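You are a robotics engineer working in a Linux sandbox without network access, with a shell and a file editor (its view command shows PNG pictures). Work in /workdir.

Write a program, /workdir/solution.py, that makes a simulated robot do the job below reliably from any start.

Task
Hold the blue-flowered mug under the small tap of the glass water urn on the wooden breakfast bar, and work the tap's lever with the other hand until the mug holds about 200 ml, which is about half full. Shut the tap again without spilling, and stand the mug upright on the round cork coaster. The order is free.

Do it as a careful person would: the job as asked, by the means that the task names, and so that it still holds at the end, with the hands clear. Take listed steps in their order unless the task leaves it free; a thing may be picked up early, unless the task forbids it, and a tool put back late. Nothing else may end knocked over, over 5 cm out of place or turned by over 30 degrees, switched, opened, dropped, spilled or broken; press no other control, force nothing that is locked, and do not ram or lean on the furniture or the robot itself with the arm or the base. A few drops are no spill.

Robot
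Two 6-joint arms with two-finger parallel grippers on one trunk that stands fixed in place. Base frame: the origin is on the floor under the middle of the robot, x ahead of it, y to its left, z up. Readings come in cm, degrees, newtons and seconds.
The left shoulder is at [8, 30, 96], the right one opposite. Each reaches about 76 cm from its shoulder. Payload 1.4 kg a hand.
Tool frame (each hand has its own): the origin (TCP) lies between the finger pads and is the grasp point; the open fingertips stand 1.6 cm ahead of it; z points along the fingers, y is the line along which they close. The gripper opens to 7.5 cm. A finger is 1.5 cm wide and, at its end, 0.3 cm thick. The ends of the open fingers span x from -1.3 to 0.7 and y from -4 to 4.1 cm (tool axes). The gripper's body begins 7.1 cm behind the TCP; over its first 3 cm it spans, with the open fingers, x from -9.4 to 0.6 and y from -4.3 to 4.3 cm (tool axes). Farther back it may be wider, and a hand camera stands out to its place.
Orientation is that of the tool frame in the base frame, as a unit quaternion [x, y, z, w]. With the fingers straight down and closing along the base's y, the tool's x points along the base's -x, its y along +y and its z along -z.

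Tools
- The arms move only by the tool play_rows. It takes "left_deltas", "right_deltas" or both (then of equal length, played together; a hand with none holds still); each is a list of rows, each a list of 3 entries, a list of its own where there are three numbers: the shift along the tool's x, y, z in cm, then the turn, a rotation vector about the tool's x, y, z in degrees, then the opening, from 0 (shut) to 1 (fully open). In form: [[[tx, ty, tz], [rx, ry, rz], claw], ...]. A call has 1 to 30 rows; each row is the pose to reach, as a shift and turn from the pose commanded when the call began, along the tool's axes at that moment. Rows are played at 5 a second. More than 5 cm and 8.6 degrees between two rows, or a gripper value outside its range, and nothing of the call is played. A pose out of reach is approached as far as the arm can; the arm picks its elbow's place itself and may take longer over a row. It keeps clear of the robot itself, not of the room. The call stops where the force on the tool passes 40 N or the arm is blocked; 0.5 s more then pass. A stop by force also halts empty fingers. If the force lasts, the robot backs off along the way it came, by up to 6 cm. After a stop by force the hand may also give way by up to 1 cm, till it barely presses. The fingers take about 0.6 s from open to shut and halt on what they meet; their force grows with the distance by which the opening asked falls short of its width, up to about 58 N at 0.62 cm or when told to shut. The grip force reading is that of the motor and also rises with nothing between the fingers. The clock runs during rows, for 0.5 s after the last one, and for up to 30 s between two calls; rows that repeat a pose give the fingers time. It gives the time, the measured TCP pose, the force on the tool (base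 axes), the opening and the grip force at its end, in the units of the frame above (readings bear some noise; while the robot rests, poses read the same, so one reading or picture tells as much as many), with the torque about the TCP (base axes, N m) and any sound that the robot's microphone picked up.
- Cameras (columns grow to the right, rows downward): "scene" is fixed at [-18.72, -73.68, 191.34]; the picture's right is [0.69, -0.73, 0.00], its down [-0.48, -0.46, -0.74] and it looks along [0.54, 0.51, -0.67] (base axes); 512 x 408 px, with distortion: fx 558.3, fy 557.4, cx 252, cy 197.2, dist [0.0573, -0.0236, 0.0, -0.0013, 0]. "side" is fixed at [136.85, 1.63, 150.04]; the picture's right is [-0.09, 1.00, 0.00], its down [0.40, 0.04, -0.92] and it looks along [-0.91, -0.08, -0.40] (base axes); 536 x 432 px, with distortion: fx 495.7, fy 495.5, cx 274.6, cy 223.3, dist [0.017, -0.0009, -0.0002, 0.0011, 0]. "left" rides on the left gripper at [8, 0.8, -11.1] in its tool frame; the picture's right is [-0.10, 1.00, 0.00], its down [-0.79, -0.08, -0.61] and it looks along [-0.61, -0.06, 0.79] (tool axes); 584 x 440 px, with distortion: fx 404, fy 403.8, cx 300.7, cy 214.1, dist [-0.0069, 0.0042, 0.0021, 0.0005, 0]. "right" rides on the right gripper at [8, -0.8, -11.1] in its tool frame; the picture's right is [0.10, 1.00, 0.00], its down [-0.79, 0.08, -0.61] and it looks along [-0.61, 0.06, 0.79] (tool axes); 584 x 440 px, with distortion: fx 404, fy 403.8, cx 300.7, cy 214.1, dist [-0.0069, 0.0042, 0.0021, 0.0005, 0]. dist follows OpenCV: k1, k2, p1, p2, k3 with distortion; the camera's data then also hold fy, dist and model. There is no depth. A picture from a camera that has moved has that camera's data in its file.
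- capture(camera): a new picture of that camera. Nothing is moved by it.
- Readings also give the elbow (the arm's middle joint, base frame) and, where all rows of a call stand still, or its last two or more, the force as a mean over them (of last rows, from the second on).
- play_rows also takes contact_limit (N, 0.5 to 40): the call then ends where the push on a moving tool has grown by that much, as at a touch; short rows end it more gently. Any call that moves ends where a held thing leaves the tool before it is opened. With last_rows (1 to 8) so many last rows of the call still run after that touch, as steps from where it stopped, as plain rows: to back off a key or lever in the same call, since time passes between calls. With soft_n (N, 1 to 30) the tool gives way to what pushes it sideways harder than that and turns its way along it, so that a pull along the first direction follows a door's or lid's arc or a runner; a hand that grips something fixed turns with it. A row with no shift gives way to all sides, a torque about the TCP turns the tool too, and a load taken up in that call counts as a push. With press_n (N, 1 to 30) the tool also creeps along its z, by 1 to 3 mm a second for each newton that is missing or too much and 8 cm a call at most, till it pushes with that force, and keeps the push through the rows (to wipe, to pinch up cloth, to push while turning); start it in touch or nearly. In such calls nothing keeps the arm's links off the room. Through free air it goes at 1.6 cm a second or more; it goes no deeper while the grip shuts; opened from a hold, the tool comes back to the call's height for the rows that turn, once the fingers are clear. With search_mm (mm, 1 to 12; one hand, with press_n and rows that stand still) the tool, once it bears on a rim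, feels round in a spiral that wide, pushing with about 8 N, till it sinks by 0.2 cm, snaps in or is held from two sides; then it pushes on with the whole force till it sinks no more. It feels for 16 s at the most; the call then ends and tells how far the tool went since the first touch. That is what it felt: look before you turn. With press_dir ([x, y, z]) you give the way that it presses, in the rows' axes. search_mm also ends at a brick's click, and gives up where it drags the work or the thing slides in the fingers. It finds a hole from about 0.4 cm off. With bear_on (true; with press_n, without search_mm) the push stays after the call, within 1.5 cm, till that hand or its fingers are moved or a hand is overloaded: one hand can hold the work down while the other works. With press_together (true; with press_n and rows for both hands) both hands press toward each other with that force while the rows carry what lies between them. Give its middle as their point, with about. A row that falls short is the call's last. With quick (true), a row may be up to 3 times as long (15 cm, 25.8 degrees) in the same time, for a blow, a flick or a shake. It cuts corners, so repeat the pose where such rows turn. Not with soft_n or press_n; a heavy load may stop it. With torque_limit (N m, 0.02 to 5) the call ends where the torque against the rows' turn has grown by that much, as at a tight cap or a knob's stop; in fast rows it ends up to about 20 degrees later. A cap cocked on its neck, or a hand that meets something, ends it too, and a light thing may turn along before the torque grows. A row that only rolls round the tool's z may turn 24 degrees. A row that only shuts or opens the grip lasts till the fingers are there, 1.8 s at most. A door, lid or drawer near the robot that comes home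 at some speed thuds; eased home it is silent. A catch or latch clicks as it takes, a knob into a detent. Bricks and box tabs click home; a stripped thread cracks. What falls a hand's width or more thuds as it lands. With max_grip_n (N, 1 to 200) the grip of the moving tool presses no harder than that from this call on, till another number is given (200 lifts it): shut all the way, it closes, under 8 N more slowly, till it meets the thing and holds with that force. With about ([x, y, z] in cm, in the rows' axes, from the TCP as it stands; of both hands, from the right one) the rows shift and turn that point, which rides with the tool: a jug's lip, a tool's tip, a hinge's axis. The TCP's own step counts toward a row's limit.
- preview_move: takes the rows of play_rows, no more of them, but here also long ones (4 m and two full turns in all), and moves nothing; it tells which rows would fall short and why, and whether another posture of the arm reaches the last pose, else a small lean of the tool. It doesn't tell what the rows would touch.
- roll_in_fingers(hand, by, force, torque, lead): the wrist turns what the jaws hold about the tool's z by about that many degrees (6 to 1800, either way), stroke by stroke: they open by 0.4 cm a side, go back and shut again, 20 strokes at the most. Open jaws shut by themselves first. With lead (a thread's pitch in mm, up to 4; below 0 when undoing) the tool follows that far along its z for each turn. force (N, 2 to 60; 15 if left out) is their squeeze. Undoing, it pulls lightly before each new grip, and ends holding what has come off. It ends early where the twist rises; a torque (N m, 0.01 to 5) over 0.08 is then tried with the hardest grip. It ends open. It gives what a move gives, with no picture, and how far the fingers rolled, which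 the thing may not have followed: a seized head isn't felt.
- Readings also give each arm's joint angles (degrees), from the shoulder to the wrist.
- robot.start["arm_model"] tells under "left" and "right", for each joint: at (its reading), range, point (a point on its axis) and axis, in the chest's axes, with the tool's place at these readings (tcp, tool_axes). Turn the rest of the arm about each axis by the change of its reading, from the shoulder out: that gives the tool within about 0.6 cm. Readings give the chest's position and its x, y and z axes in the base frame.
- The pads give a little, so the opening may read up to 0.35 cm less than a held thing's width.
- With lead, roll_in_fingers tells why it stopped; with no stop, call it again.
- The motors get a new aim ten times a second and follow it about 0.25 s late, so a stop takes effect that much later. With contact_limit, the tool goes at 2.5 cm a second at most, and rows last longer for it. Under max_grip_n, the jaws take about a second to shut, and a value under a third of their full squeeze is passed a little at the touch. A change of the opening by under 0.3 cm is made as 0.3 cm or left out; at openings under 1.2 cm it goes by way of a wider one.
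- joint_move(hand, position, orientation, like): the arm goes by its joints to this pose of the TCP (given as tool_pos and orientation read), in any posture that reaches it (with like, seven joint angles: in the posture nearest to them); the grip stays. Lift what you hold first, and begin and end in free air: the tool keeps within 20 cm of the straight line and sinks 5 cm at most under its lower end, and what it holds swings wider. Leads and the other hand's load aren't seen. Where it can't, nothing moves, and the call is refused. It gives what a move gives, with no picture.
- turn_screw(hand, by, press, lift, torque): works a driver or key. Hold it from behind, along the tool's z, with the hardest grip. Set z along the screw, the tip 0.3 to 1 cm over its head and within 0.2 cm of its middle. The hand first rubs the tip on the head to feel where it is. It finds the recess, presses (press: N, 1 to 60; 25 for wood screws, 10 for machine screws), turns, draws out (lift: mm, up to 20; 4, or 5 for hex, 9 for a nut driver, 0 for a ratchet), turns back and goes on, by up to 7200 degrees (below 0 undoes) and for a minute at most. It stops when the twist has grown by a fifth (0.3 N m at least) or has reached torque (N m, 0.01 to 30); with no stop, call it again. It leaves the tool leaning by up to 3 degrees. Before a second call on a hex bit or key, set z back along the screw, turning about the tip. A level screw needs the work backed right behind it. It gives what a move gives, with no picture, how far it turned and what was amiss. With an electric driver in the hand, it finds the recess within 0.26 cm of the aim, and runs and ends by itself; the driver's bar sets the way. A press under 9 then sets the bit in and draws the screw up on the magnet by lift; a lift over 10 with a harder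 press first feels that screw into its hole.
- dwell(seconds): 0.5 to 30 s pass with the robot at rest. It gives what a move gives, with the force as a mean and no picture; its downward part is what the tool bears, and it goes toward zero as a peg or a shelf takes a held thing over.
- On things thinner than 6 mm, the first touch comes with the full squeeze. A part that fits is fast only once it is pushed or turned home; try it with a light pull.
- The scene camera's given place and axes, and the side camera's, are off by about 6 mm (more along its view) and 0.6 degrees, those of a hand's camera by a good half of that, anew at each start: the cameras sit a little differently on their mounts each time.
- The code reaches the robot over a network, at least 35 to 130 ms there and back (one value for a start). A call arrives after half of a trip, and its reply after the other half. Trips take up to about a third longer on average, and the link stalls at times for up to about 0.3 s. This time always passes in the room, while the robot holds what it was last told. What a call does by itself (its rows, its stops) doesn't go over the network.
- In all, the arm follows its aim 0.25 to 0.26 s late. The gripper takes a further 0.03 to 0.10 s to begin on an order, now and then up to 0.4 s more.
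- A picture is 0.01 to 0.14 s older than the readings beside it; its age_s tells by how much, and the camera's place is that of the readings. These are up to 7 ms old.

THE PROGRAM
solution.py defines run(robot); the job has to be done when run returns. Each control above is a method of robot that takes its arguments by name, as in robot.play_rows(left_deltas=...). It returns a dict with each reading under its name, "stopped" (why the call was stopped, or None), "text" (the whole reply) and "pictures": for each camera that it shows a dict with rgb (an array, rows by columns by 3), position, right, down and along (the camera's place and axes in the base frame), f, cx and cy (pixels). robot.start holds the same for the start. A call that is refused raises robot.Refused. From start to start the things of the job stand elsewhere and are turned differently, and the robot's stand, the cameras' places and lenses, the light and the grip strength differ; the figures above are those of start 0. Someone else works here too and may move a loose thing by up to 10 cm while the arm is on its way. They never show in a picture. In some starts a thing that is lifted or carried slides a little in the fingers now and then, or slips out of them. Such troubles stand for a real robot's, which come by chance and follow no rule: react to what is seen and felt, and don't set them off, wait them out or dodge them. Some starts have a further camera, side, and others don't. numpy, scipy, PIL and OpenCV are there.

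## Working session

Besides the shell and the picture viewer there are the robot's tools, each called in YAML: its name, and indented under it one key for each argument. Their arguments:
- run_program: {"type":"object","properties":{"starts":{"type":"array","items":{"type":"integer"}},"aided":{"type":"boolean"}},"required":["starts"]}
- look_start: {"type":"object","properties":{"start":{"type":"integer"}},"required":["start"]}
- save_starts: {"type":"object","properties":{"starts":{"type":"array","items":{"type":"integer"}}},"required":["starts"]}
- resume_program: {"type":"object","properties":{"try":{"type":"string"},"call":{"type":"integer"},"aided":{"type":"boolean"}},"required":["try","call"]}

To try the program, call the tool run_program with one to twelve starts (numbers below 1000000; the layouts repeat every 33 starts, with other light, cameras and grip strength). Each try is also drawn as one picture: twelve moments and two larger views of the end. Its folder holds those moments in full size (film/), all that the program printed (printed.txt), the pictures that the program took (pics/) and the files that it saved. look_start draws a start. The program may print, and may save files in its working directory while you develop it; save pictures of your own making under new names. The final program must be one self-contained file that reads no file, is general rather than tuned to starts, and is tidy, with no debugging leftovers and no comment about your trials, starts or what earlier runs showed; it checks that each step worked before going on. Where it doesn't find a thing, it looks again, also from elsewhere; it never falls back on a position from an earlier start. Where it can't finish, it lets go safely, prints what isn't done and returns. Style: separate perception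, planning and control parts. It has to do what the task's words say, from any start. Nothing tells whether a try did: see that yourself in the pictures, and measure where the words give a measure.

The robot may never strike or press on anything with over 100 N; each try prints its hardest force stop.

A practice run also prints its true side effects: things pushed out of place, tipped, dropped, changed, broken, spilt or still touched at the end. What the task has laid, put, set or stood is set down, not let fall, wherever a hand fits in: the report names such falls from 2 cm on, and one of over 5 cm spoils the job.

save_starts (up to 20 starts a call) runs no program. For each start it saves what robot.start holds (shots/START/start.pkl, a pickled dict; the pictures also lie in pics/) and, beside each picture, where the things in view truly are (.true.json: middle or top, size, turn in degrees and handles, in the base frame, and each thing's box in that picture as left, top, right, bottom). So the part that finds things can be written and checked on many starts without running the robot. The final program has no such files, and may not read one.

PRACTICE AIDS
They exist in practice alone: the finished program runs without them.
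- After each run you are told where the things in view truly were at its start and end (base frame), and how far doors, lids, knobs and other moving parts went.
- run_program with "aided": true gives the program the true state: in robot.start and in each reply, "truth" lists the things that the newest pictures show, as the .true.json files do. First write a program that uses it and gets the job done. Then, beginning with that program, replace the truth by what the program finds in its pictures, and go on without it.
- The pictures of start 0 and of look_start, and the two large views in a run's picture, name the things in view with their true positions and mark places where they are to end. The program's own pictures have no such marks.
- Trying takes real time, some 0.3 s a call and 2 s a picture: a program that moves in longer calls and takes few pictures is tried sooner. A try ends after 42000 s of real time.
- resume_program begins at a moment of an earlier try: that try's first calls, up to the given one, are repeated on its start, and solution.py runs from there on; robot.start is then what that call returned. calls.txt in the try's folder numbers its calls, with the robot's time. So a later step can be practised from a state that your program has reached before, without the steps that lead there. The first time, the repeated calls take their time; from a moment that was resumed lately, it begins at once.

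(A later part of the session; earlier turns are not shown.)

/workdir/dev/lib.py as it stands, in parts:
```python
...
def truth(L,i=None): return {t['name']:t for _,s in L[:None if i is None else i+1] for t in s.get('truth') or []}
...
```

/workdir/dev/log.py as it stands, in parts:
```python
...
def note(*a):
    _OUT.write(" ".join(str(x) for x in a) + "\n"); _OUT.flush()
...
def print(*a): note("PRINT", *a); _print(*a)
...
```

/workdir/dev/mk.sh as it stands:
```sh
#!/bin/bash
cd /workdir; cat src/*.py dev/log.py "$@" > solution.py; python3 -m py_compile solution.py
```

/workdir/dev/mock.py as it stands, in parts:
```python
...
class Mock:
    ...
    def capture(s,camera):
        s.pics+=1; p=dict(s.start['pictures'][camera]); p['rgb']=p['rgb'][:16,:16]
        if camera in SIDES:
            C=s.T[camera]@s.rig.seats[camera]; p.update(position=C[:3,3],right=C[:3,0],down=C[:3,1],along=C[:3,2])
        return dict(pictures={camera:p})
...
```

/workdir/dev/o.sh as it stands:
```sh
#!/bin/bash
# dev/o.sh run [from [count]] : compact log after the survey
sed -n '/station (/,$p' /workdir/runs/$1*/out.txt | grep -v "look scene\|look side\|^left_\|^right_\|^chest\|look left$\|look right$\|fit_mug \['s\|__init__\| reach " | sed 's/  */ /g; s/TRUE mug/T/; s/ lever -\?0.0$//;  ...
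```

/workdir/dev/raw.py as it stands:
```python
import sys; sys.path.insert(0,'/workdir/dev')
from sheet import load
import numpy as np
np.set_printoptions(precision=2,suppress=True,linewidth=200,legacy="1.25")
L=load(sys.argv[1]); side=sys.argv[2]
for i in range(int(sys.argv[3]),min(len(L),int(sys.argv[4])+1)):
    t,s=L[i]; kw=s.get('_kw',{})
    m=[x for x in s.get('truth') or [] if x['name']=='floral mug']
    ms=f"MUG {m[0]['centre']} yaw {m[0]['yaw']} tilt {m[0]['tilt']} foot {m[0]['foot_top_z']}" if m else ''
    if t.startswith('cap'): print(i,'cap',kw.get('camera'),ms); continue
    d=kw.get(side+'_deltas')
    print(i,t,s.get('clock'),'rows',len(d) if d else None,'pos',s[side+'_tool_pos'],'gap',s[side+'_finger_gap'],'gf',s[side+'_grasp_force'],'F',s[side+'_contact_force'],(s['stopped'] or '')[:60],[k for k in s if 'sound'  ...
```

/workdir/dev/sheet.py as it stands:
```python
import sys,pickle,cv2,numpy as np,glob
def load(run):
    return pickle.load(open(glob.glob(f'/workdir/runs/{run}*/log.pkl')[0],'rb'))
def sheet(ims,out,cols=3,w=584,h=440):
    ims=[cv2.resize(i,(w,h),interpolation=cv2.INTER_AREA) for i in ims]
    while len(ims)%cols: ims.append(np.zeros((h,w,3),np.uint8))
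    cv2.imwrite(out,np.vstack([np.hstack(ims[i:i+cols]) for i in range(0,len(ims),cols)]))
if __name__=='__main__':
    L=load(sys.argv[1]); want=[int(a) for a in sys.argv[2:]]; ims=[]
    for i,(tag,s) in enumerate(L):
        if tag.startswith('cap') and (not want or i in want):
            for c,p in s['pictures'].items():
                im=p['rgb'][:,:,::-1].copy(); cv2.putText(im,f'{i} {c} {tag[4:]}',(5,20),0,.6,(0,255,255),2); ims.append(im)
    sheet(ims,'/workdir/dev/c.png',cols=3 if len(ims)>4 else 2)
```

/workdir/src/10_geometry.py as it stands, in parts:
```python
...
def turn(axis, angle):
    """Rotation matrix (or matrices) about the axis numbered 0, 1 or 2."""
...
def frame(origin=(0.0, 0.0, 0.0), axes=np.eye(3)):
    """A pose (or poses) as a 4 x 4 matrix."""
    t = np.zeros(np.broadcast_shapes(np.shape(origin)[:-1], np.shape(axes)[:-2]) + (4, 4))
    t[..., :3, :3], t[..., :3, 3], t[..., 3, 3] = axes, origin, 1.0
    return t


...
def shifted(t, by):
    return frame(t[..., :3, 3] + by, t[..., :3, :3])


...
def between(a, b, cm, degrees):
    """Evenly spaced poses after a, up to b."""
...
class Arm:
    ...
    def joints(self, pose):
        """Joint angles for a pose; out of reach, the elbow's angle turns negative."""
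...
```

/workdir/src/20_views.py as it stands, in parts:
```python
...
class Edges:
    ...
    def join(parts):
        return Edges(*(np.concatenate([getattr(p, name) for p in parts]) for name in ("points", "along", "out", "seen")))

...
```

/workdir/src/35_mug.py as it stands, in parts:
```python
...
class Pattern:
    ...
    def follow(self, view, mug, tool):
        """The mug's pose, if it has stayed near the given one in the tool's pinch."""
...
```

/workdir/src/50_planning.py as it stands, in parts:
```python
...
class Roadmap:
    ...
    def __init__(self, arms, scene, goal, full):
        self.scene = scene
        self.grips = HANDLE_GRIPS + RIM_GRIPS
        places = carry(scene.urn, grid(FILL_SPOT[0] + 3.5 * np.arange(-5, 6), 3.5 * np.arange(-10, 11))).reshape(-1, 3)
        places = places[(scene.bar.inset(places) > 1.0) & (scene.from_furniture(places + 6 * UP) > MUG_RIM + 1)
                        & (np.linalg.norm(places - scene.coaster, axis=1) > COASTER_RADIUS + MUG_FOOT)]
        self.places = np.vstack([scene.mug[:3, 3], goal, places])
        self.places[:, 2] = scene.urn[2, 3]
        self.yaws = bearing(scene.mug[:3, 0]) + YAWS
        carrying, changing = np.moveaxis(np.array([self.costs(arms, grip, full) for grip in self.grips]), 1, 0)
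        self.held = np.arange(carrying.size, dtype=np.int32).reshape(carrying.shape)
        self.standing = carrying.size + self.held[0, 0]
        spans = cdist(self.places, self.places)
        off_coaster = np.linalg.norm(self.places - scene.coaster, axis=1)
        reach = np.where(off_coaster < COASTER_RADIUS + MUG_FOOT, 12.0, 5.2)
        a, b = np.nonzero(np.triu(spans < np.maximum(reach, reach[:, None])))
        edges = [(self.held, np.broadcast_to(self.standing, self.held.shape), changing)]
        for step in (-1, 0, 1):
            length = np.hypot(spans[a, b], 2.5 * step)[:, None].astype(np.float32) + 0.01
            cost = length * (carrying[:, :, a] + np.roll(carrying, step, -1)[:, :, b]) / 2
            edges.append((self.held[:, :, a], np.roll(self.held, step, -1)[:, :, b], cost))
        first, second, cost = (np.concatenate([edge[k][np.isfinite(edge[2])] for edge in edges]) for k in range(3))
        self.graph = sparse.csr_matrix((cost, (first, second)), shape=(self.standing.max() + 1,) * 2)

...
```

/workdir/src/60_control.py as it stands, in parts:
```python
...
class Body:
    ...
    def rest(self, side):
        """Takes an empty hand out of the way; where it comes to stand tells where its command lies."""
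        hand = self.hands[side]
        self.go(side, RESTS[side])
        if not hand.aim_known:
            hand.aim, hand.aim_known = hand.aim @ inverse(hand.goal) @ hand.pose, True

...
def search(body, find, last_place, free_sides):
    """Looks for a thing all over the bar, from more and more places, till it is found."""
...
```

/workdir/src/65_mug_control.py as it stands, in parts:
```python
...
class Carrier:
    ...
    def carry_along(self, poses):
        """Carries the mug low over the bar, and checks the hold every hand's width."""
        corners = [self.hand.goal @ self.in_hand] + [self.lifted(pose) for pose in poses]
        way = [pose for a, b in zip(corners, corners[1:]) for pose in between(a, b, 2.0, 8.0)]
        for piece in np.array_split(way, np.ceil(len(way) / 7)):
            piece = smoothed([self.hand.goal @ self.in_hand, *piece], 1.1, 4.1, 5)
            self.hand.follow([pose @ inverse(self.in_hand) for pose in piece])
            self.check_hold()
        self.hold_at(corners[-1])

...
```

```bash
cd /workdir; python3 - <<'EOF'
def sub(f,a,b):
    s=open(f).read(); assert a in s,(f,a); open(f,'w').write(s.replace(a,b))
sub('src/50_planning.py','3.5 * np.arange(-5, 6)','3.5 * np.arange(-8, 6)')
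sub('src/65_mug_control.py','''        """Carries the mug low over the bar, and checks the hold every hand's width."""''','''        """Carries the mug low over the bar and checks the hold on the way, more often when there is water in it."""''')
sub('src/65_mug_control.py','np.ceil(len(way) / 7)','np.ceil(len(way) / (3 if self.water else 7))')
EOF
dev/mk.sh; cd dev; SEED=2 python3 mock.py 8 27 -m | cut -c1-200
```

```text
Could not fill the mug this time, as the mug is not where it was.
The mug stands on the coaster with about 200 ml of water.
8 267s calls 100 pics 77 water 200 off 0.0 rR rR rH lH {'furn': 2.3, 'arms': 2.3, 'slack': 7.7, 'tap': 3.3, 'mug': 1.4, 'inset': 4.4, 'mug-urn': 1.0} 6
Could not fill the mug this time, as the mug is not where it was.
The mug stands on the coaster with about 201 ml of water.
27 242s calls 88 pics 68 water 201 off 0.0 rR rH lH {'furn': 1.4, 'arms': 1.7, 'slack': 8.6, 'tap': 2.7, 'mug': 1.4, 'inset': 4.1, 'mug-urn': 1.0} 5
```

run_program:
  starts: [24,25,26,28,32,48]
  aided: true

```text
start 24: the program ran to its end; ended at 228 s after 134 calls; force stops 0; side effects: none; picture: runs/026_start24/film.png
truly, at the start (base frame, cm): floral mug middle [62.0, -21.4, 100.0], turned 166.0 degrees; cork coaster middle [71.8, 22.4, 95.3], turned -94.0 degrees; water filter urn tap middle [60.9, 1.0, 113.1], turned to 0.0 degrees (shut 0.0, open 80.0)
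truly, at the end (base frame, cm): floral mug middle [69.6, 23.3, 100.7], turned 151.0 degrees; cork coaster middle [71.8, 22.4, 95.3], turned -94.0 degrees
truly, parts that move: water filter urn tap turns from 0 (shut) to 80 (open) degrees: 0 at the start, 0 to 34.8 on the way, -0 at the end
The mug stands on the coaster with about 201 ml of water.

start 25: the program ran to its end; ended at 271 s after 155 calls; force stops 0; side effects: none; picture: runs/026_start25/film.png
truly, at the start (base frame, cm): floral mug middle [58.2, -19.1, 100.0], turned -26.0 degrees; cork coaster middle [53.2, 18.9, 95.3], turned 45.0 degrees; water filter urn tap middle [48.0, 1.0, 113.1], turned to 0.0 degrees (shut 0.0, open 80.0)
truly, at the end (base frame, cm): floral mug middle [51.4, 20.2, 100.7], turned 122.0 degrees; cork coaster middle [53.2, 18.9, 95.3], turned 45.0 degrees; water filter urn tap middle [48.0, 1.1, 113.1], turned to -0.0 degrees (shut 0.0, open 80.0)
truly, parts that move: water filter urn tap turns from 0 (shut) to 80 (open) degrees: 0 at the start, 0 to 34.7 on the way, -0 at the end
The mug stands on the coaster with about 203 ml of water.

start 26: the program ran to its end; ended at 220 s after 133 calls; force stops 0; side effects: none; picture: runs/026_start26/film.png
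truly, at the start (base frame, cm): floral mug middle [55.7, -29.0, 100.0], turned 10.0 degrees; cork coaster middle [64.4, 14.9, 95.3], turned 100.0 degrees; water filter urn tap middle [57.9, -1.9, 113.1], turned to 0.0 degrees (shut 0.0, open 80.0)
truly, at the end (base frame, cm): floral mug middle [63.3, 16.4, 100.7], turned 114.0 degrees; cork coaster middle [64.4, 14.9, 95.3], turned 100.0 degrees
truly, parts that move: water filter urn tap turns from 0 (shut) to 80 (open) degrees: 0 at the start, 0 to 34.4 on the way, -0 at the end
The mug stands on the coaster with about 201 ml of water.

start 28: the program ran to its end; ended at 214 s after 126 calls; force stops 0; side effects: none; picture: runs/026_start28/film.png
truly, at the start (base frame, cm): floral mug middle [63.4, -20.2, 100.0], turned 174.0 degrees; cork coaster middle [57.4, 17.0, 95.3], turned 79.0 degrees; water filter urn tap middle [51.6, -4.0, 113.1], turned to 0.0 degrees (shut 0.0, open 80.0)
truly, at the end (base frame, cm): floral mug middle [55.6, 18.5, 100.7], turned 124.0 degrees; cork coaster middle [57.4, 17.0, 95.3], turned 79.0 degrees; water filter urn tap middle [51.6, -3.9, 113.1], turned to -0.0 degrees (shut 0.0, open 80.0)
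truly, parts that move: water filter urn tap turns from 0 (shut) to 80 (open) degrees: 0 at the start, 0 to 34.7 on the way, -0 at the end
The mug stands on the coaster with about 201 ml of water.

start 32: the program ran to its end; ended at 253 s after 148 calls; force stops 0; side effects: none; picture: runs/026_start32/film.png
truly, at the start (base frame, cm): floral mug middle [64.7, -21.8, 100.0], turned 171.0 degrees; cork coaster middle [55.6, 20.4, 95.3], turned 38.0 degrees
truly, at the end (base frame, cm): floral mug middle [53.9, 21.4, 100.7], turned 124.0 degrees; cork coaster middle [55.6, 20.4, 95.3], turned 38.0 degrees
truly, parts that move: water filter urn tap turns from 0 (shut) to 80 (open) degrees: 0 at the start, 0 to 34.9 on the way, -0 at the end
Could not fill the mug this time, as the mug is not where it was.
The mug stands on the coaster with about 201 ml of water.

start 48: the program ran to its end; ended at 271 s after 164 calls; force stops 0; side effects: none; picture: runs/026_start48/film.png
truly, at the start (base frame, cm): floral mug middle [54.6, -19.8, 100.0], turned -97.0 degrees; cork coaster middle [68.7, 19.9, 95.3], turned 99.0 degrees
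truly, at the end (base frame, cm): floral mug middle [66.3, 20.6, 100.7], turned 138.0 degrees; cork coaster middle [68.7, 19.9, 95.3], turned 99.0 degrees
truly, parts that move: water filter urn tap turns from 0 (shut) to 80 (open) degrees: 0 at the start, 0 to 33.9 on the way, -0 at the end
Could not fill the mug this time, as the mug is not where it was.
The mug stands on the coaster with about 201 ml of water.
```

```bash
cd /workdir/dev; cat > summ.py <<'EOF'
import sys,re,glob,os
import numpy as np
for d in sorted(sum([glob.glob(f'/workdir/runs/{a}*') for a in sys.argv[1:]],[])):
    t=open(d+'/out.txt').read(); job=t[t.find('station ('):]
    f=lambda pat,s=job: [float(x) for x in re.findall(pat,s)]
    grips=''.join(f"{a[0]}{p}{'H' if k=='0' else 'R'} " for a,p,k in re.findall(r"pick_up Grip\(side='(\w+)', pitch=(\d+), flank=(-?\d)",job))
    st=re.search(r"station \(([\d.]+).*?side='(\w+)', pitch=(\d+).*?yaw=(\S+), pitch=(\d+), angle=(\d+)",t)
    print(os.path.basename(d),grips,'| st',st and (round(float(st[1]),1),st[2][0],st[3],st[4],st[5],st[6]),'| cal',re.findall(r"calibrate \{'left': (\d+), 'right': (\d+)",t))
    print('   water',[(l,w[:5],e) for l,w,e in re.findall(r'inspect \((\S+), (\S+)\) expected (\d+)',job)],'lines',re.findall(r'water (\[\(.*?\])',job))
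    hm=re.findall(r"fit_mug \['(?:left|right)'\] \[.*?\] ([\d.]+) (\d+) ([\d.]+)",job)
    print('   urn',sorted(f(r'fit_urn .*?\] ([\d.]+) \d+\n'))[:3],'mug',sorted((float(a),int(b),float(c)) for a,b,c in hm)[:3],'china',sorted(float(c) for a,b,c in hm)[:2],'pat',sorted(f(r'pattern \[.*?\] (\S+) '))[:3],'coaster',re.findall(r'fit_coaster .*?\] (\S+ \d+)\n',job),
          'end',[round(float(np.hypot(*(np.array(a.split(),float)-np.array(b.split(),float))[:2])),1) for a,b in re.findall(r'coaster_in \[(.*?)\] mug \[(.*?)\]',job)], 'stopT',re.findall(r'swing \S+ -> -\S+ got \S+ T \[\S+ \S+ (\S+)\]',job))
    for x in re.findall(r'(?:SOUND|STOP) .*',t): print('    ',x[:150])
EOF
python3 summ.py 026; for r in 32 48; do ./o.sh 026_start$r | grep -B3 "PRINT Could"; done; grep -h "inspect (" ../runs/026_start2[456]/out.txt | cut -c1-60
```

```text
026_start24 r55H l65H  | st (1.4, 'l', '65', '-75.0', '80', '35') | cal [('991', '971')]
   water [('0.0', 'None', '0'), ('0.0', '98.63', '97'), ('0.0', '201.1', '197')] lines ['[(3.65, 0.1)]', '[(1.8, 0.06), (6.3, 0.18)]']
   urn [0.64, 0.69, 0.7] mug [(0.63, 70, 0.97), (0.67, 67, 0.99), (0.69, 65, 0.98)] china [0.97, 0.97] pat [0.93, 0.94, 0.94] coaster ['0.94 42', '0.83 37'] end [0.8, 0.3] stopT ['0.48', '0.66']
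026_start25 r50R r55H l55H  | st (0.8, 'l', '55', '-90.0', '80', '35') | cal [('781', '943')]
   water [('0.0', 'None', '0'), ('0.0', '102.1', '100'), ('0.0', '203.2', '201')] lines ['[(3.75, 0.19)]', '[(6.35, 0.26)]']
   urn [0.54, 0.63, 0.69] mug [(0.73, 88, 1.0), (0.77, 65, 1.0), (0.81, 72, 0.99)] china [0.87, 0.91] pat [0.86, 0.88, 0.92] coaster ['1.0 40', '0.97 40'] end [0.3, 0.8] stopT ['0.57', '0.6']
026_start26 r50R l65H  | st (1.1, 'l', '65', '-80.0', '80', '35') | cal [('830', '1013')]
   water [('0.0', 'None', '0'), ('0.0', '96.86', '97'), ('0.0', '201.1', '198')] lines ['[(3.6, 0.1)]', '[(1.85, 0.04), (6.3, 0.19)]']
   urn [0.57, 0.63, 0.63] mug [(0.6, 70, 0.98), (0.68, 54, 0.95), (0.68, 54, 0.95)] china [0.95, 0.95] pat [0.78, 0.81, 0.89] coaster ['0.34 32', '0.78 35', '0.78 41'] end [0.8, 0.5] stopT ['0.59', '0.52']
026_start28 r55H l65H  | st (1.1, 'l', '65', '-85.0', '80', '35') | cal [('946', '994')]
   water [('0.0', 'None', '0'), ('0.0', '100.4', '99'), ('0.0', '201.1', '197')] lines ['[(3.7, 0.18)]', '[(1.9, 0.07), (6.3, 0.27)]']
   urn [0.64, 0.65, 0.74] mug [(0.62, 71, 0.95), (0.69, 63, 0.96), (0.72, 73, 0.99)] china [0.95, 0.96] pat [0.92, 0.92, 0.92] coaster ['1.0 37', '1.0 39'] end [0.4, 0.7] stopT ['0.65', '0.73']
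026_start32 r55H r55H l65H  | st (1.8, 'l', '65', '-70.0', '80', '35') | cal [('1014', '986')]
   water [('0.0', 'None', '0'), ('0.0', '100.4', '99'), ('0.0', '201.1', '199')] lines ['[(3.7, 0.18)]', '[(1.9, 0.05), (6.3, 0.25)]']
   urn [0.57, 0.57, 0.71] mug [(0.28, 53, 0.71), (0.63, 57, 0.98), (0.73, 52, 0.98)] china [0.71, 0.97] pat [0.9, 0.92, 0.93] coaster ['1.0 36', '0.97 40'] end [0.7, 0.9] stopT ['0.54', '0.76']
026_start48 r50R r50R r55H l65H  | st (3.4, 'l', '65', '-70.0', '90', '35') | cal [('925', '932')]
   water [('1.0', '48.17', '0'), ('0.0', '96.86', '98'), ('0.0', '201.1', '198')] lines ['[(2.15, 0.08)]', '[(3.6, 0.2)]', '[(2.15, 0.11), (6.3, 0.31)]']
   urn [0.5, 0.58, 0.59] mug [(0.12, 56, 0.26), (0.57, 70, 0.99), (0.73, 70, 0.97)] china [0.26, 0.96] pat [0.94, 0.95, 0.95] coaster ['0.99 42', '0.88 35'] end [0.7, 0.9] stopT ['0.36', '0.65']
 #30 [49.0] sight [65.77 -21.62 94.68] yaw 172 tilt 0.0
 #32 [51.3] look right T [72.66 -21.42 95. ] yaw 168.0 tilt 0
 fit_mug ['right'] [-0. 0. 0.04 -0.01 0.02] 0.28 53 0.71 42.0
PRINT Could not fill the mug this time, as the mug is not where it was.
#25 [40.0] pick_up 'right', pitch=50, flank=1, heading=165.0)
 #28 [47.4] look right T [58.04 -22.61 95. ] yaw -97.0 tilt 0
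 fit_mug ['right'] [-0. 0. -0.13 -0.33 -0.06] 0.12 56 0.26 42.0
PRINT Could not fill the mug this time, as the mug is not where it was.
  #77 [111.3] inspect (0.0, None) expected 0 dose 0 urn [62.
  #93 [144.9] inspect (0.0, 98.63494600626964) expected 97 d
  #108 [175.8] inspect (0.0, 201.18108692836776) expected 19
  #98 [151.1] inspect (0.0, None) expected 0 dose 0 urn [49.
  #117 [188.2] inspect (0.0, 102.18844074864434) expected 10
  #133 [220.9] inspect (0.0, 203.28808129018526) expected 20
  #71 [103.2] inspect (0.0, None) expected 0 dose 0 urn [58.
  #89 [136.9] inspect (0.0, 96.86722219082047) expected 97 d
  #107 [171.0] inspect (0.0, 201.18108692836776) expected 19
```

```bash
cd /workdir/dev; cat > e14.py <<'EOF'

def go(robot, body):
    L = body.hands["left"]
    body.rest("right")
    robot.capture(camera="left")
    a = shifted(L.goal, (-7, 5, 1.5)); L.follow(between(L.goal, a, 1.0, 4))
    a = shifted(a, (0, 0, 12)); L.follow(between(L.goal, a, 1.0, 4))
    sign = -1 if L.joints[5] > 0 else 1
    for k in range(1, 6):
        try:
            L.follow(between(L.goal, a @ frame(axes=turn(2, sign * 27 * k)), 1.0, 4))
        except Trouble as t:
            note(t)
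    robot.capture(camera="scene"); note(k, robot.truth["floral mug"])
    robot.dwell(seconds=5.0)
EOF
python3 mkres.py 026_start24 108 e14.py
```

```text
(no output)
```

resume_program:
  try: "026_start24"
  call: 108
  aided: true

```text
start 24: the program ran to its end; ended at 202 s after 11 calls; force stops 0; side effects: mug tipped; spilled 203 ml or g; mug is still touched; something was spilt; picture: runs/027_start24/film.png
truly, at the start (base frame, cm): floral mug middle [62.0, -21.4, 100.0], turned 166.0 degrees; cork coaster middle [71.8, 22.4, 95.3], turned -94.0 degrees; water filter urn tap middle [60.9, 1.0, 113.1], turned to 0.0 degrees (shut 0.0, open 80.0)
truly, at the end (base frame, cm): floral mug middle [52.3, 8.7, 114.8], turned 126.0 degrees; cork coaster middle [71.8, 22.4, 95.3], turned -94.0 degrees; water filter urn tap middle [60.9, 1.1, 113.1], turned to -0.0 degrees (shut 0.0, open 80.0); water filter urn middle [72.5, 1.0, 107.5], turned -90.0 degrees
truly, parts that move: water filter urn tap turns from 0 (shut) to 80 (open) degrees: 0 at the start, 0 to 34.8 on the way, -0 at the end
```

```bash
cd /workdir/dev; tail -2 ../runs/027*/out.txt; python3 mkres.py 026_start25 133 e14.py
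```

```text
5 {'name': 'floral mug', 'centre': [52.1, 8.6, 113.2], 'size': [12.4, 8.4, 10.0], 'yaw': 125.0, 'tilt': 115, 'foot_top_z': [104.4, 121.9]}
END 202.1 12 2
```

resume_program:
  try: "026_start25"
  call: 133
  aided: true

```text
start 25: the program ran to its end; ended at 248 s after 11 calls; force stops 0; side effects: mug tipped; spilled 203 ml or g; mug is still touched; something was spilt; picture: runs/028_start25/film.png
truly, at the start (base frame, cm): floral mug middle [58.2, -19.1, 100.0], turned -26.0 degrees; cork coaster middle [53.2, 18.9, 95.3], turned 45.0 degrees; water filter urn tap middle [48.0, 1.0, 113.1], turned to 0.0 degrees (shut 0.0, open 80.0)
truly, at the end (base frame, cm): floral mug middle [40.6, 8.3, 114.9], turned 116.0 degrees; cork coaster middle [53.2, 18.9, 95.3], turned 45.0 degrees; water filter urn tap middle [48.0, 1.1, 113.1], turned to -0.0 degrees (shut 0.0, open 80.0); water filter urn middle [59.6, 1.0, 107.5], turned -90.0 degrees
truly, parts that move: water filter urn tap turns from 0 (shut) to 80 (open) degrees: 0 at the start, 0 to 34.7 on the way, -0 at the end
```

```bash
cd /workdir; dev/mk.sh; ls runs | tail -3
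```

```text
026_start48
027_start24
028_start25
```

run_program:
  starts: [109,107,117,118,126,99,101,111,115]
  aided: true

```text
start 109: the program ran to its end; ended at 725 s after 334 calls; force stops 0; side effects: mug tipped; picture: runs/029_start109/film.png
truly, at the start (base frame, cm): floral mug middle [71.0, -1.3, 100.0], turned 22.0 degrees; cork coaster middle [68.5, 35.4, 95.3], turned -55.0 degrees; water filter urn tap middle [57.9, 16.5, 113.1], turned to 0.0 degrees (shut 0.0, open 80.0)
truly, at the end (base frame, cm): floral mug middle [62.0, 3.3, 97.9], turned -69.0 degrees; cork coaster middle [68.5, 35.4, 95.3], turned -55.0 degrees; water filter urn tap middle [57.9, 16.5, 113.1], turned to 0.0 degrees (shut 0.0, open 80.0)
truly, parts that move: water filter urn tap turns from 0 (shut) to 80 (open) degrees: 0 at the start, 0 to 0 on the way, 0 at the end
Could not fill the mug this time, as the mug is not where it was.
Could not fill the mug this time, as the mug is not where it was.
Could not fill the mug this time, as the mug's handle is not where it was.
Could not fill the mug this time, as the mug is not where it was.
Could not fill the mug this time, as the mug is not where it was.
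Could not fill the mug this time, as the mug is not where it was.
Could not fill the mug this time, as a thing is not to be seen on the bar.
Could not fill the mug this time, as the mug is not where it was.
Could not fill the mug this time, as a thing is not to be seen on the bar.
Could not fill the mug this time, as a thing is not to be seen on the bar.
Could not fill the mug this time, as the mug is not where it was.
Could not fill the mug this time, as a thing is not to be seen on the bar.
Not done: fill the mug; stand it on the coaster.

start 107: the program ran to its end; ended at 403 s after 239 calls; force stops 0; side effects: none; picture: runs/029_start107/film.png
truly, at the start (base frame, cm): floral mug middle [56.7, -32.7, 100.0], turned -33.0 degrees; cork coaster middle [75.3, 12.9, 95.3], turned -63.0 degrees; water filter urn tap middle [60.4, -7.4, 113.1], turned to 0.0 degrees (shut 0.0, open 80.0)
truly, at the end (base frame, cm): floral mug middle [72.4, 13.1, 100.7], turned 172.0 degrees; cork coaster middle [75.3, 12.9, 95.3], turned -63.0 degrees
truly, parts that move: water filter urn tap turns from 0 (shut) to 80 (open) degrees: 0 at the start, 0 to 29 on the way, 1.1 at the end
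Could not fill the mug this time, as the mug has slipped.
Could not fill the mug this time, as the mug has slipped.
Could not stand it on the coaster this time, as a move ended early (stopped in row 2 (left hand): the arm was blocked; the commanded pose is now the measured one).
The mug stands on the coaster with about 210 ml of water.

start 117: the program ran to its end; ended at 313 s after 191 calls; force stops 0; side effects: none; picture: runs/029_start117/film.png
truly, at the start (base frame, cm): floral mug middle [53.0, -27.2, 100.0], turned -2.0 degrees; cork coaster middle [70.9, 17.1, 95.3], turned -36.0 degrees; water filter urn tap middle [58.4, -0.4, 113.1], turned to 0.0 degrees (shut 0.0, open 80.0)
truly, at the end (base frame, cm): floral mug middle [68.4, 17.1, 100.7], turned 163.0 degrees; cork coaster middle [70.8, 17.1, 95.3], turned -36.0 degrees
truly, parts that move: water filter urn tap turns from 0 (shut) to 80 (open) degrees: 0 at the start, 0 to 35.6 on the way, 0 at the end
The mug stands on the coaster with about 199 ml of water.

start 118: the program ran to its end; ended at 438 s after 273 calls; force stops 0; side effects: none; picture: runs/029_start118/film.png
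truly, at the start (base frame, cm): floral mug middle [38.5, -19.4, 100.0], turned -38.0 degrees; cork coaster middle [68.7, 12.0, 95.3], turned -94.0 degrees; kitchen-side bar stool middle [53.7, -46.7, 34.5], turned 135.0 degrees; water filter urn middle [60.6, -16.5, 107.5], turned -135.0 degrees
truly, at the end (base frame, cm): floral mug middle [66.3, 12.0, 100.7], turned 178.0 degrees; cork coaster middle [68.7, 12.0, 95.3], turned -94.0 degrees; water filter urn middle [60.6, -16.5, 107.5], turned -135.0 degrees; water filter urn tap middle [52.3, -8.3, 113.1], turned to 0.2 degrees (shut 0.0, open 80.0)
truly, parts that move: water filter urn tap turns from 0 (shut) to 80 (open) degrees: 0 at the start, 0 to 35.8 on the way, 0.2 at the end
Could not fill the mug this time, as the mug has slipped.
Could not fill the mug this time, as the mug has slipped.
Could not stand it on the coaster this time, as the mug has slipped.
Could not stand it on the coaster this time, as the mug has slipped.
The mug stands on the coaster with about 220 ml of water.

start 126: the program ran to its end; ended at 296 s after 141 calls; force stops 0; side effects: none; picture: runs/029_start126/film.png
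truly, at the start (base frame, cm): floral mug middle [51.3, -31.1, 100.0], turned 118.0 degrees; cork coaster middle [71.3, 7.9, 95.3], turned -167.0 degrees
truly, at the end (base frame, cm): floral mug middle [57.1, -22.9, 100.0], turned 158.0 degrees; cork coaster middle [71.3, 7.9, 95.3], turned -167.0 degrees; water filter urn tap middle [56.7, -5.8, 113.1], turned to 0.0 degrees (shut 0.0, open 80.0); water filter urn middle [64.9, -14.0, 107.5], turned -135.0 degrees
truly, parts that move: water filter urn tap turns from 0 (shut) to 80 (open) degrees: 0 at the start, 0 to 0 on the way, 0 at the end
Could not fill the mug this time, as the mug is not where it was.
Could not fill the mug this time, as the hands have no way to bring the mug there.
Could not fill the mug this time, as the hands have no way to bring the mug there.
Could not fill the mug this time, as the hands have no way to bring the mug there.
Could not fill the mug this time, as the hands have no way to bring the mug there.
Could not fill the mug this time, as the hands have no way to bring the mug there.
Could not fill the mug this time, as the hands have no way to bring the mug there.
Could not fill the mug this time, as the hands have no way to bring the mug there.
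Could not fill the mug this time, as the hands have no way to bring the mug there.
Could not fill the mug this time, as the hands have no way to bring the mug there.
Could not fill the mug this time, as the hands have no way to bring the mug there.
Could not fill the mug this time, as the hands have no way to bring the mug there.
Not done: fill the mug; stand it on the coaster.

start 99: the program ran to its end; ended at 276 s after 166 calls; force stops 0; side effects: none; picture: runs/029_start99/film.png
truly, at the start (base frame, cm): floral mug middle [62.4, -31.7, 100.0], turned 22.0 degrees; cork coaster middle [69.8, 10.4, 95.3], turned -142.0 degrees; water filter urn tap middle [57.9, -13.4, 113.1], turned to 0.0 degrees (shut 0.0, open 80.0)
truly, at the end (base frame, cm): floral mug middle [67.8, 11.0, 100.7], turned 141.0 degrees; cork coaster middle [69.8, 10.4, 95.3], turned -142.0 degrees; water filter urn tap middle [57.9, -13.3, 113.1], turned to -0.0 degrees (shut 0.0, open 80.0)
truly, parts that move: water filter urn tap turns from 0 (shut) to 80 (open) degrees: 0 at the start, 0 to 35 on the way, -0 at the end
Could not fill the mug this time, as the mug is not where it was.
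The mug stands on the coaster with about 203 ml of water.

start 101: the program ran to its end; ended at 230 s after 133 calls; force stops 0; side effects: none; picture: runs/029_start101/film.png
truly, at the start (base frame, cm): floral mug middle [59.1, -29.1, 100.0], turned 133.0 degrees; cork coaster middle [60.2, 8.3, 95.3], turned -79.0 degrees; water filter urn tap middle [53.8, -9.0, 113.1], turned to 0.0 degrees (shut 0.0, open 80.0)
truly, at the end (base frame, cm): floral mug middle [59.3, 9.8, 100.7], turned 109.0 degrees; cork coaster middle [60.2, 8.3, 95.3], turned -79.0 degrees; water filter urn tap middle [53.7, -8.5, 113.1], turned to -0.0 degrees (shut 0.0, open 80.0)
truly, parts that move: water filter urn tap turns from 0 (shut) to 80 (open) degrees: 0 at the start, 0 to 34 on the way, -0 at the end
The mug stands on the coaster with about 205 ml of water.

start 111: the program ran to its end; ended at 356 s after 217 calls; force stops 0; side effects: none; picture: runs/029_start111/film.png
truly, at the start (base frame, cm): floral mug middle [66.3, -41.5, 100.0], turned -30.0 degrees; cork coaster middle [63.7, -1.5, 95.3], turned -82.0 degrees; water filter urn tap middle [54.6, -19.0, 113.1], turned to 0.0 degrees (shut 0.0, open 80.0); water filter urn middle [66.2, -19.0, 107.5], turned -90.0 degrees
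truly, at the end (base frame, cm): floral mug middle [62.1, 0.3, 100.7], turned 121.0 degrees; cork coaster middle [63.7, -1.5, 95.3], turned -82.0 degrees; water filter urn tap middle [54.6, -19.0, 113.1], turned to -0.0 degrees (shut 0.0, open 80.0); water filter urn middle [66.2, -19.0, 107.5], turned -90.0 degrees
truly, parts that move: water filter urn tap turns from 0 (shut) to 80 (open) degrees: 0 at the start, 0 to 35.2 on the way, -0 at the end
Could not fill the mug this time, as the mug has slipped.
Could not fill the mug this time, as the mug has slipped.
The mug stands on the coaster with about 199 ml of water.

start 115: the program ran to its end; ended at 276 s after 164 calls; force stops 0; side effects: none; picture: runs/029_start115/film.png
truly, at the start (base frame, cm): floral mug middle [51.9, -15.2, 100.0], turned -4.0 degrees; cork coaster middle [54.0, 19.7, 95.3], turned 61.0 degrees; water filter urn tap middle [48.1, 1.0, 113.1], turned to 0.0 degrees (shut 0.0, open 80.0)
truly, at the end (base frame, cm): floral mug middle [52.6, 21.0, 100.7], turned 120.0 degrees; cork coaster middle [54.0, 19.7, 95.3], turned 61.0 degrees; water filter urn tap middle [48.0, 1.6, 113.1], turned to -0.0 degrees (shut 0.0, open 80.0)
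truly, parts that move: water filter urn tap turns from 0 (shut) to 80 (open) degrees: 0 at the start, 0 to 34.4 on the way, -0 at the end
Could not fill the mug this time, as the mug is not where it was.
The mug stands on the coaster with about 199 ml of water.
```

```bash
cd /workdir/dev; python3 summ.py 029 | cut -c1-330; ./o.sh 029_start109 | grep -v "fit_mug\|pattern" | head -75 | cut -c1-140
```

```text
029_start101 r55H l65H  | st (1.1, 'l', '65', '-85.0', '80', '35') | cal [('946', '853')]
   water [('0.0', 'None', '0'), ('0.0', '95.10', '98'), ('0.0', '205.4', '198')] lines ['[(3.55, 0.13)]', '[(2.05, 0.06), (6.4, 0.2)]']
   urn [0.48, 0.57, 0.67] mug [(0.53, 70, 0.94), (0.69, 80, 0.95), (0.69, 80, 0.95)] china [0.94, 0.94] pat [0.93, 0.95, 0.95] coaster ['0.9 38', '0.89 40'] end [0.2, 0.6] stopT ['0.47', '0.42']
029_start107 r50R r50R r65H r65H l65H  | st (8.1, 'r', '65', '100.0', '80', '27') | cal [('1106', '792')]
   water [('5.0', 'None', '0'), ('0.0', '107.5', '101'), ('0.0', '209.6', '201')] lines ['[(3.45, 0.04)]', '[(3.9, 0.19)]', '[(1.95, 0.04), (6.5, 0.23)]']
   urn [0.51, 0.53, 0.53] mug [(0.57, 88, 1.0), (0.61, 68, 0.98), (0.61, 69, 0.88)] china [0.69, 0.84] pat [0.61, 0.64, 0.65] coaster ['0.99 43', '1.0 39'] end [1.7, 0.7] stopT ['0.26', '0.22']
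     STOP 222 stopped in row 2 (left hand): the arm was blocked; the commanded pose is now the measured one
029_start109 r74R l50R l50R l50R l50R l50R l50R l50R l50R  | st (11.5, 'r', '65', '65.0', '60', '20') | cal [('1100', '1177')]
   water [] lines []
   urn [] mug [(0.2, 88, 0.81), (0.21, 53, 0.82), (0.21, 87, 0.81)] china [0.52, 0.71] pat [0.94, 0.99, 1.0] coaster [] end [] stopT []
029_start111 r50R r50R r50R l65H l65H  | st (6.5, 'l', '65', '-75.0', '80', '35') | cal [('754', '963')]
   water [('1.0', 'None', '0'), ('0.0', '100.4', '96'), ('0.0', '199.0', '199')] lines ['[(3.7, 0.16)]', '[(1.85, 0.08), (6.25, 0.23)]']
   urn [0.67, 0.67, 0.67] mug [(0.44, 70, 0.98), (0.47, 67, 0.99), (0.52, 77, 0.98)] china [0.97, 0.98] pat [-0.06, 0.93, 0.94] coaster ['0.99 38', '0.99 40'] end [1.9, 0.7] stopT ['0.61', '0.55']
     SOUND 145 ["left hand out of reach, approached as far as the arm can: row 1 (row 1: the arm can't take that pose from this posture; short by 0.0 cm an
029_start115 r50R r50R r50R l55H  | st (0.8, 'l', '55', '-90.0', '80', '35') | cal [('861', '930')]
   water [('0.0', 'None', '0'), ('0.0', '98.63', '99'), ('0.0', '199.0', '199')] lines ['[(3.65, 0.14)]', '[(1.75, 0.06), (6.25, 0.22)]']
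   urn [0.56, 0.6, 0.61] mug [(0.21, 38, 0.32), (0.71, 58, 1.0), (0.71, 58, 1.0)] china [0.32, 0.97] pat [0.86, 0.9, 0.95] coaster ['1.0 41', '0.97 40'] end [0.5, 0.7] stopT ['0.55', '0.57']
029_start117 r50R l55H r65H l55H  | st (8.1, 'r', '65', '105.0', '80', '35') | cal [('1121', '634')]
   water [('0.0', 'None', '0'), ('0.0', 'None', '99'), ('0.0', '148.6', '144'), ('0.0', '199.0', '197')] lines ['[(3.95, 0.07)]', '[(5.0, 0.09)]', '[(6.25, 0.14)]']
   urn [0.54, 0.54, 0.55] mug [(0.59, 80, 0.99), (0.59, 80, 0.99), (0.65, 56, 0.97)] china [0.93, 0.93] pat [0.76, 0.79, 0.8] coaster ['0.72 43', '0.8 40'] end [1.2, 0.8] stopT ['0.35', '0.34', '0.26']
029_start118 r50R r50R r50R r65H l55H l55H l55H  | st (8.1, 'r', '65', '105.0', '80', '35') | cal [('1116', '610')]
   water [('0.0', 'None', '0'), ('0.0', '103.9', '98'), ('0.0', '220.3', '198')] lines ['[(3.8, 0.1)]', '[(6.75, 0.17)]']
   urn [0.57, 0.61, 0.63] mug [(0.64, 88, 1.0), (0.65, 38, 0.99), (0.69, 72, 0.99)] china [0.92, 0.94] pat [-0.01, 0.1, 0.24] coaster ['0.93 42', '0.86 39'] end [0.7, 0.5] stopT ['0.25', '0.27']
029_start126 r50R r65H  | st (8.1, 'r', '65', '105.0', '80', '35') | cal [('795', '763')]
   water [] lines []
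   urn [] mug [(0.22, 76, 0.73), (0.62, 88, 1.0), (0.65, 88, 1.0)] china [0.73, 0.95] pat [0.91, 1.0] coaster [] end [] stopT []
029_start99 r50R l65H r50R l65H  | st (1.7, 'l', '65', '-70.0', '80', '35') | cal [('1051', '903')]
   water [('0.0', 'None', '0'), ('0.0', '98.63', '97'), ('0.0', '203.2', '200')] lines ['[(3.65, 0.18)]', '[(2.05, 0.07), (6.35, 0.29)]']
   urn [0.63, 0.64, 0.7] mug [(0.41, 77, 0.88), (0.42, 76, 0.74), (0.42, 77, 0.88)] china [0.74, 0.88] pat [0.84, 0.89, 0.91] coaster ['1.0 42', '0.97 39'] end [1.4, 0.7] stopT ['0.65', '0.59']
 station (11.540369494418409, Station(grip='right', pitch=65, flank=0, heading=180.0), yaw=65.0, pitch=60, angle=20))
 legs 561 [('r', 74, 1, 15, [53.0, 3.0], -23), ('l', 50, -1, 15, [53.0, 3.0], -98), ('r', 65, 0, 180, [57.0, 17.0], -113)]
#25 [42.8] pick_up 'right', pitch=74, flank=1, heading=15.0)
 #27 [47.7] look right T [69.15 -2.05 95. ] yaw 22.0 tilt 0
 handle 0.0 0.54 0.05
 #29 [47.7] sight [68.07 -1.8 94.89] yaw 22 tilt 0.0
 #31 [49.7] look right T [69.15 -2.05 95. ] yaw 22.0 tilt 0
 #31 [49.7] sight [68.1 -1.68 94.8 ] yaw 22 tilt 0.0
 #33 [53.4] fingers right 0.0 gap 0.86 F [-7.9, -4.3, 0.6] off [0.02 0.19 0.23]
 #34 [53.4] look right T [69.35 -1.95 95.2 ] yaw 22.0 tilt 2
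 #37 [56.6] look right T [69.57 -1.51 96.8 ] yaw 24.0 tilt 3
 #37 [56.6] check_hold [68.67 -1.31 96.3 ] yaw 23 tilt 1.8 in hand [0.39 -0.02 -0.24] [1.17 -0.58 0.19]
#37 [56.6] carry_along
 #39 [60.1] look right T [61.52 -0.68 97.1 ] yaw 8.0 tilt 2
 #39 [60.1] check_hold [60.39 -0.26 96.67] yaw 7 tilt 1.1 in hand [0.39 0.17 -0.29] [2.04 -0.73 -0.01]
 #41 [63.6] look right T [55.1 2.42 97. ] yaw -18.0 tilt 5
 #41 [63.6] check_hold [54.47 2.98 96.6 ] yaw -19 tilt 4.8 in hand [1.43 0.39 -0.36] [3.25 -5.49 3.85]
#46 [68.7] set_down
 #49 [74.0] fingers right 4.4 gap 4.45 F [-3.7, -2.9, 7.0] off [-0.03 0.06 -0.69]
 #51 [76.6] look right T [58.15 0.95 94.3 ] yaw -22.0 tilt 53
 handle 0.0 0.25 0.06
 #53 [76.6] sight [53.06 2.11 95.15] yaw -23 tilt 0.0
 legs 240 [('l', 50, -1, 15, [53.0, 3.0], -98), ('r', 65, 0, 180, [57.0, 17.0], -113)]
#53 [76.6] pick_up 'left', pitch=50, flank=-1, heading=15.0)
 #57 [90.9] look left T [61.28 5.17 92.9 ] yaw -69.0 tilt 83
PRINT Could not fill the mug this time, as the mug is not where it was.
#57 [90.9] set_down
#58 [96.3] find_mug_again
 #60 [101.0] look left T [61.28 5.17 92.9 ] yaw -69.0 tilt 83
 #63 [110.4] look right T [61.28 5.17 92.9 ] yaw -69.0 tilt 83
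 find_mug 3.2
 handle 56.0 0.06 -0.24
 station (11.540369494418409, Station(grip='right', pitch=65, flank=0, heading=180.0), yaw=65.0, pitch=60, angle=20))
 legs 306 [('l', 50, -1, 255, [53.0, 14.0], 116), ('l', 55, 0, 180, [53.0, 14.0], -154), ('r', 65, 0, 180, [57.0, 17.0], -124)]
#66 [115.1] pick_up 'left', pitch=50, flank=-1, heading=255.0)
 #68 [120.3] look left T [61.28 5.17 92.9 ] yaw -69.0 tilt 83
 handle -32.0 0.1 0.07
 #70 [120.3] sight [58.52 5.55 94.63] yaw 56 tilt 0.0
 #73 [123.4] look left T [61.28 5.17 92.9 ] yaw -69.0 tilt 83
PRINT Could not fill the mug this time, as the mug is not where it was.
#73 [123.4] set_down
#74 [128.0] find_mug_again
 #76 [132.2] look left T [61.28 5.17 92.9 ] yaw -69.0 tilt 83
 #79 [141.2] look right T [61.28 5.17 92.9 ] yaw -69.0 tilt 83
 find_mug 3.25
 handle 54.0 -0.03 -0.18
 station (11.540369494418409, Station(grip='right', pitch=65, flank=0, heading=180.0), yaw=65.0, pitch=60, angle=20))
 legs 309 [('l', 50, -1, 255, [53.0, 14.0], 114), ('l', 55, 0, 180, [53.0, 14.0], -156), ('r', 65, 0, 180, [57.0, 17.0], -126)]
#82 [146.0] pick_up 'left', pitch=50, flank=-1, heading=255.0)
 #84 [151.3] look left T [61.28 5.17 92.9 ] yaw -69.0 tilt 83
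 handle -28.0 0.12 0.04
 #86 [151.3] sight [58.75 5.46 94.38] yaw 26 tilt 0.0
PRINT Could not fill the mug this time, as the mug's handle is not where it was.
#86 [151.3] set_down
#87 [155.7] find_mug_again
 #89 [160.0] look left T [61.28 5.17 92.9 ] yaw -69.0 tilt 83
 #92 [169.0] look right T [61.28 5.17 92.9 ] yaw -69.0 tilt 83
 find_mug 3.23
 handle 52.0 -0.02 -0.11
 station (11.540369494418409, Station(grip='right', pitch=65, flank=0, heading=180.0), yaw=65.0, pitch=60, angle=20))
 legs 313 [('l', 50, -1, 255, [53.0, 14.0], 112), ('l', 55, 0, 180, [53.0, 14.0], -158), ('r', 65, 0, 180, [57.0, 17.0], -128)]
#95 [173.7] pick_up 'left', pitch=50, flank=-1, heading=255.0)
 #97 [178.8] look left T [61.28 5.17 92.9 ] yaw -69.0 tilt 83
PRINT Could not fill the mug this time, as the mug is not where it was.
#97 [178.8] set_down
#98 [183.0] find_mug_again
 #100 [187.2] look left T [61.28 5.17 92.9 ] yaw -69.0 tilt 83
 #103 [196.2] look right T [61.28 5.17 92.9 ] yaw -69.0 tilt 83
 find_mug 3.28
 #108 [205.1] look left T [61.28 5.17 92.9 ] yaw -69.0 tilt 83
 #111 [213.8] look right T [61.28 5.17 92.9 ] yaw -69.0 tilt 83
 find_mug 3.38
 #116 [222.7] look left T [61.28 5.17 92.9 ] yaw -69.0 tilt 83
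 #119 [231.3] look right T [61.28 5.17 92.9 ] yaw -69.0 tilt 83
 find_mug 3.66
```

```bash
cd /workdir/dev; python3 raw.py 029_start109 right 39 52 | cut -c1-200; sed -n '/#39 /,/#53 /p' ../runs/029_start109/out.txt | grep "reach\|pattern\|fit_mug" | cut -c1-150; python3 sheet.py 029_start109 34 39 41 51 52 53
```

```text
39 cap right MUG [63.5, -0.4, 102.1] yaw 8.0 tilt 2 foot [96.8, 107.3]
40 play_rows 63.6 rows 14 pos [55.23, 6.61, 107.6] gap 0.65 gf 51.0 F [-5.0, -7.2, -6.1]  [] MUG [57.0, 1.8, 102.0] yaw -18.0 tilt 5 foot [96.4, 107.6]
41 cap right MUG [57.0, 1.8, 102.0] yaw -18.0 tilt 5 foot [96.4, 107.6]
42 play_rows 64.9 rows 3 pos [54.86, 6.02, 105.62] gap 0.66 gf 51.0 F [-5.1, -7.1, -3.1]  [] MUG [55.6, 1.3, 100.0] yaw -22.0 tilt 0 foot [95.0, 105.1]
43 play_rows 65.8 rows 2 pos [54.64, 6.34, 105.58] gap 0.66 gf 50.9 F [-2.4, -3.5, 0.5]  [] MUG [55.5, 1.3, 100.1] yaw -22.0 tilt 1 foot [95.0, 105.2]
44 play_rows 66.8 rows 2 pos [54.75, 6.11, 105.5] gap 0.65 gf 50.8 F [1.3, 4.4, 7.4]  [] MUG [55.5, 1.3, 100.1] yaw -22.0 tilt 1 foot [95.0, 105.2]
45 play_rows 67.8 rows 2 pos [54.79, 6.16, 105.44] gap 0.65 gf 51.4 F [-3.9, -4.4, 4.3]  [] MUG [55.5, 1.3, 100.1] yaw -22.0 tilt 1 foot [95.0, 105.2]
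46 play_rows 68.7 rows 2 pos [54.86, 6.16, 105.46] gap 0.65 gf 51.2 F [-3.4, -3.1, 3.9]  [] MUG [55.6, 1.3, 100.0] yaw -22.0 tilt 0 foot [95.0, 105.1]
47 play_rows 70.9 rows 7 pos [54.87, 6.32, 105.42] gap 0.65 gf 50.5 F [-5.1, -2.1, 7.5]  [] MUG [55.5, 1.3, 100.1] yaw -22.0 tilt 1 foot [95.0, 105.2]
48 play_rows 72.6 rows 6 pos [54.81, 6.45, 105.28] gap 0.65 gf 51.1 F [-5.5, -4.4, 8.5]  [] MUG [55.5, 1.4, 100.1] yaw -22.0 tilt 2 foot [94.9, 105.4]
49 play_rows 74.0 rows 2 pos [55.07, 6.76, 104.63] gap 4.45 gf 0.1 F [-3.7, -2.9, 7.0]  [] MUG [55.6, 1.0, 100.0] yaw -21.0 tilt 0 foot [95.0, 105.0]
50 play_rows 76.6 rows 10 pos [46.03, 9.02, 105.92] gap 4.45 gf 0.1 F [-3.2, -7.0, -3.4]  [] MUG [59.0, 0.5, 99.6] yaw -21.0 tilt 39 foot [91.4, 107.8]
51 cap right MUG [60.0, 0.2, 99.3] yaw -22.0 tilt 53 foot [91.0, 107.7]
52 cap scene MUG [60.0, 0.8, 99.1] yaw -32.0 tilt 53 foot [90.4, 107.8]
   pattern [ 0.01 -0.35  0.84 -0.02  0.04  0.  ] 0.99 560
   pattern [-3.18 -5.29 -1.02  0.08 -0.03 -0.01] 0.94 560
  #46 [68.7] reach right err [-0.34 -0.61 -1.79] 0.5 trim [-0.25  2.5  -2.5   2.5   1.67  0.15]
   fit_mug ['right'] [-0.    0.    0.21 -0.94  0.34] 0.47 53 0.88 43.0
```

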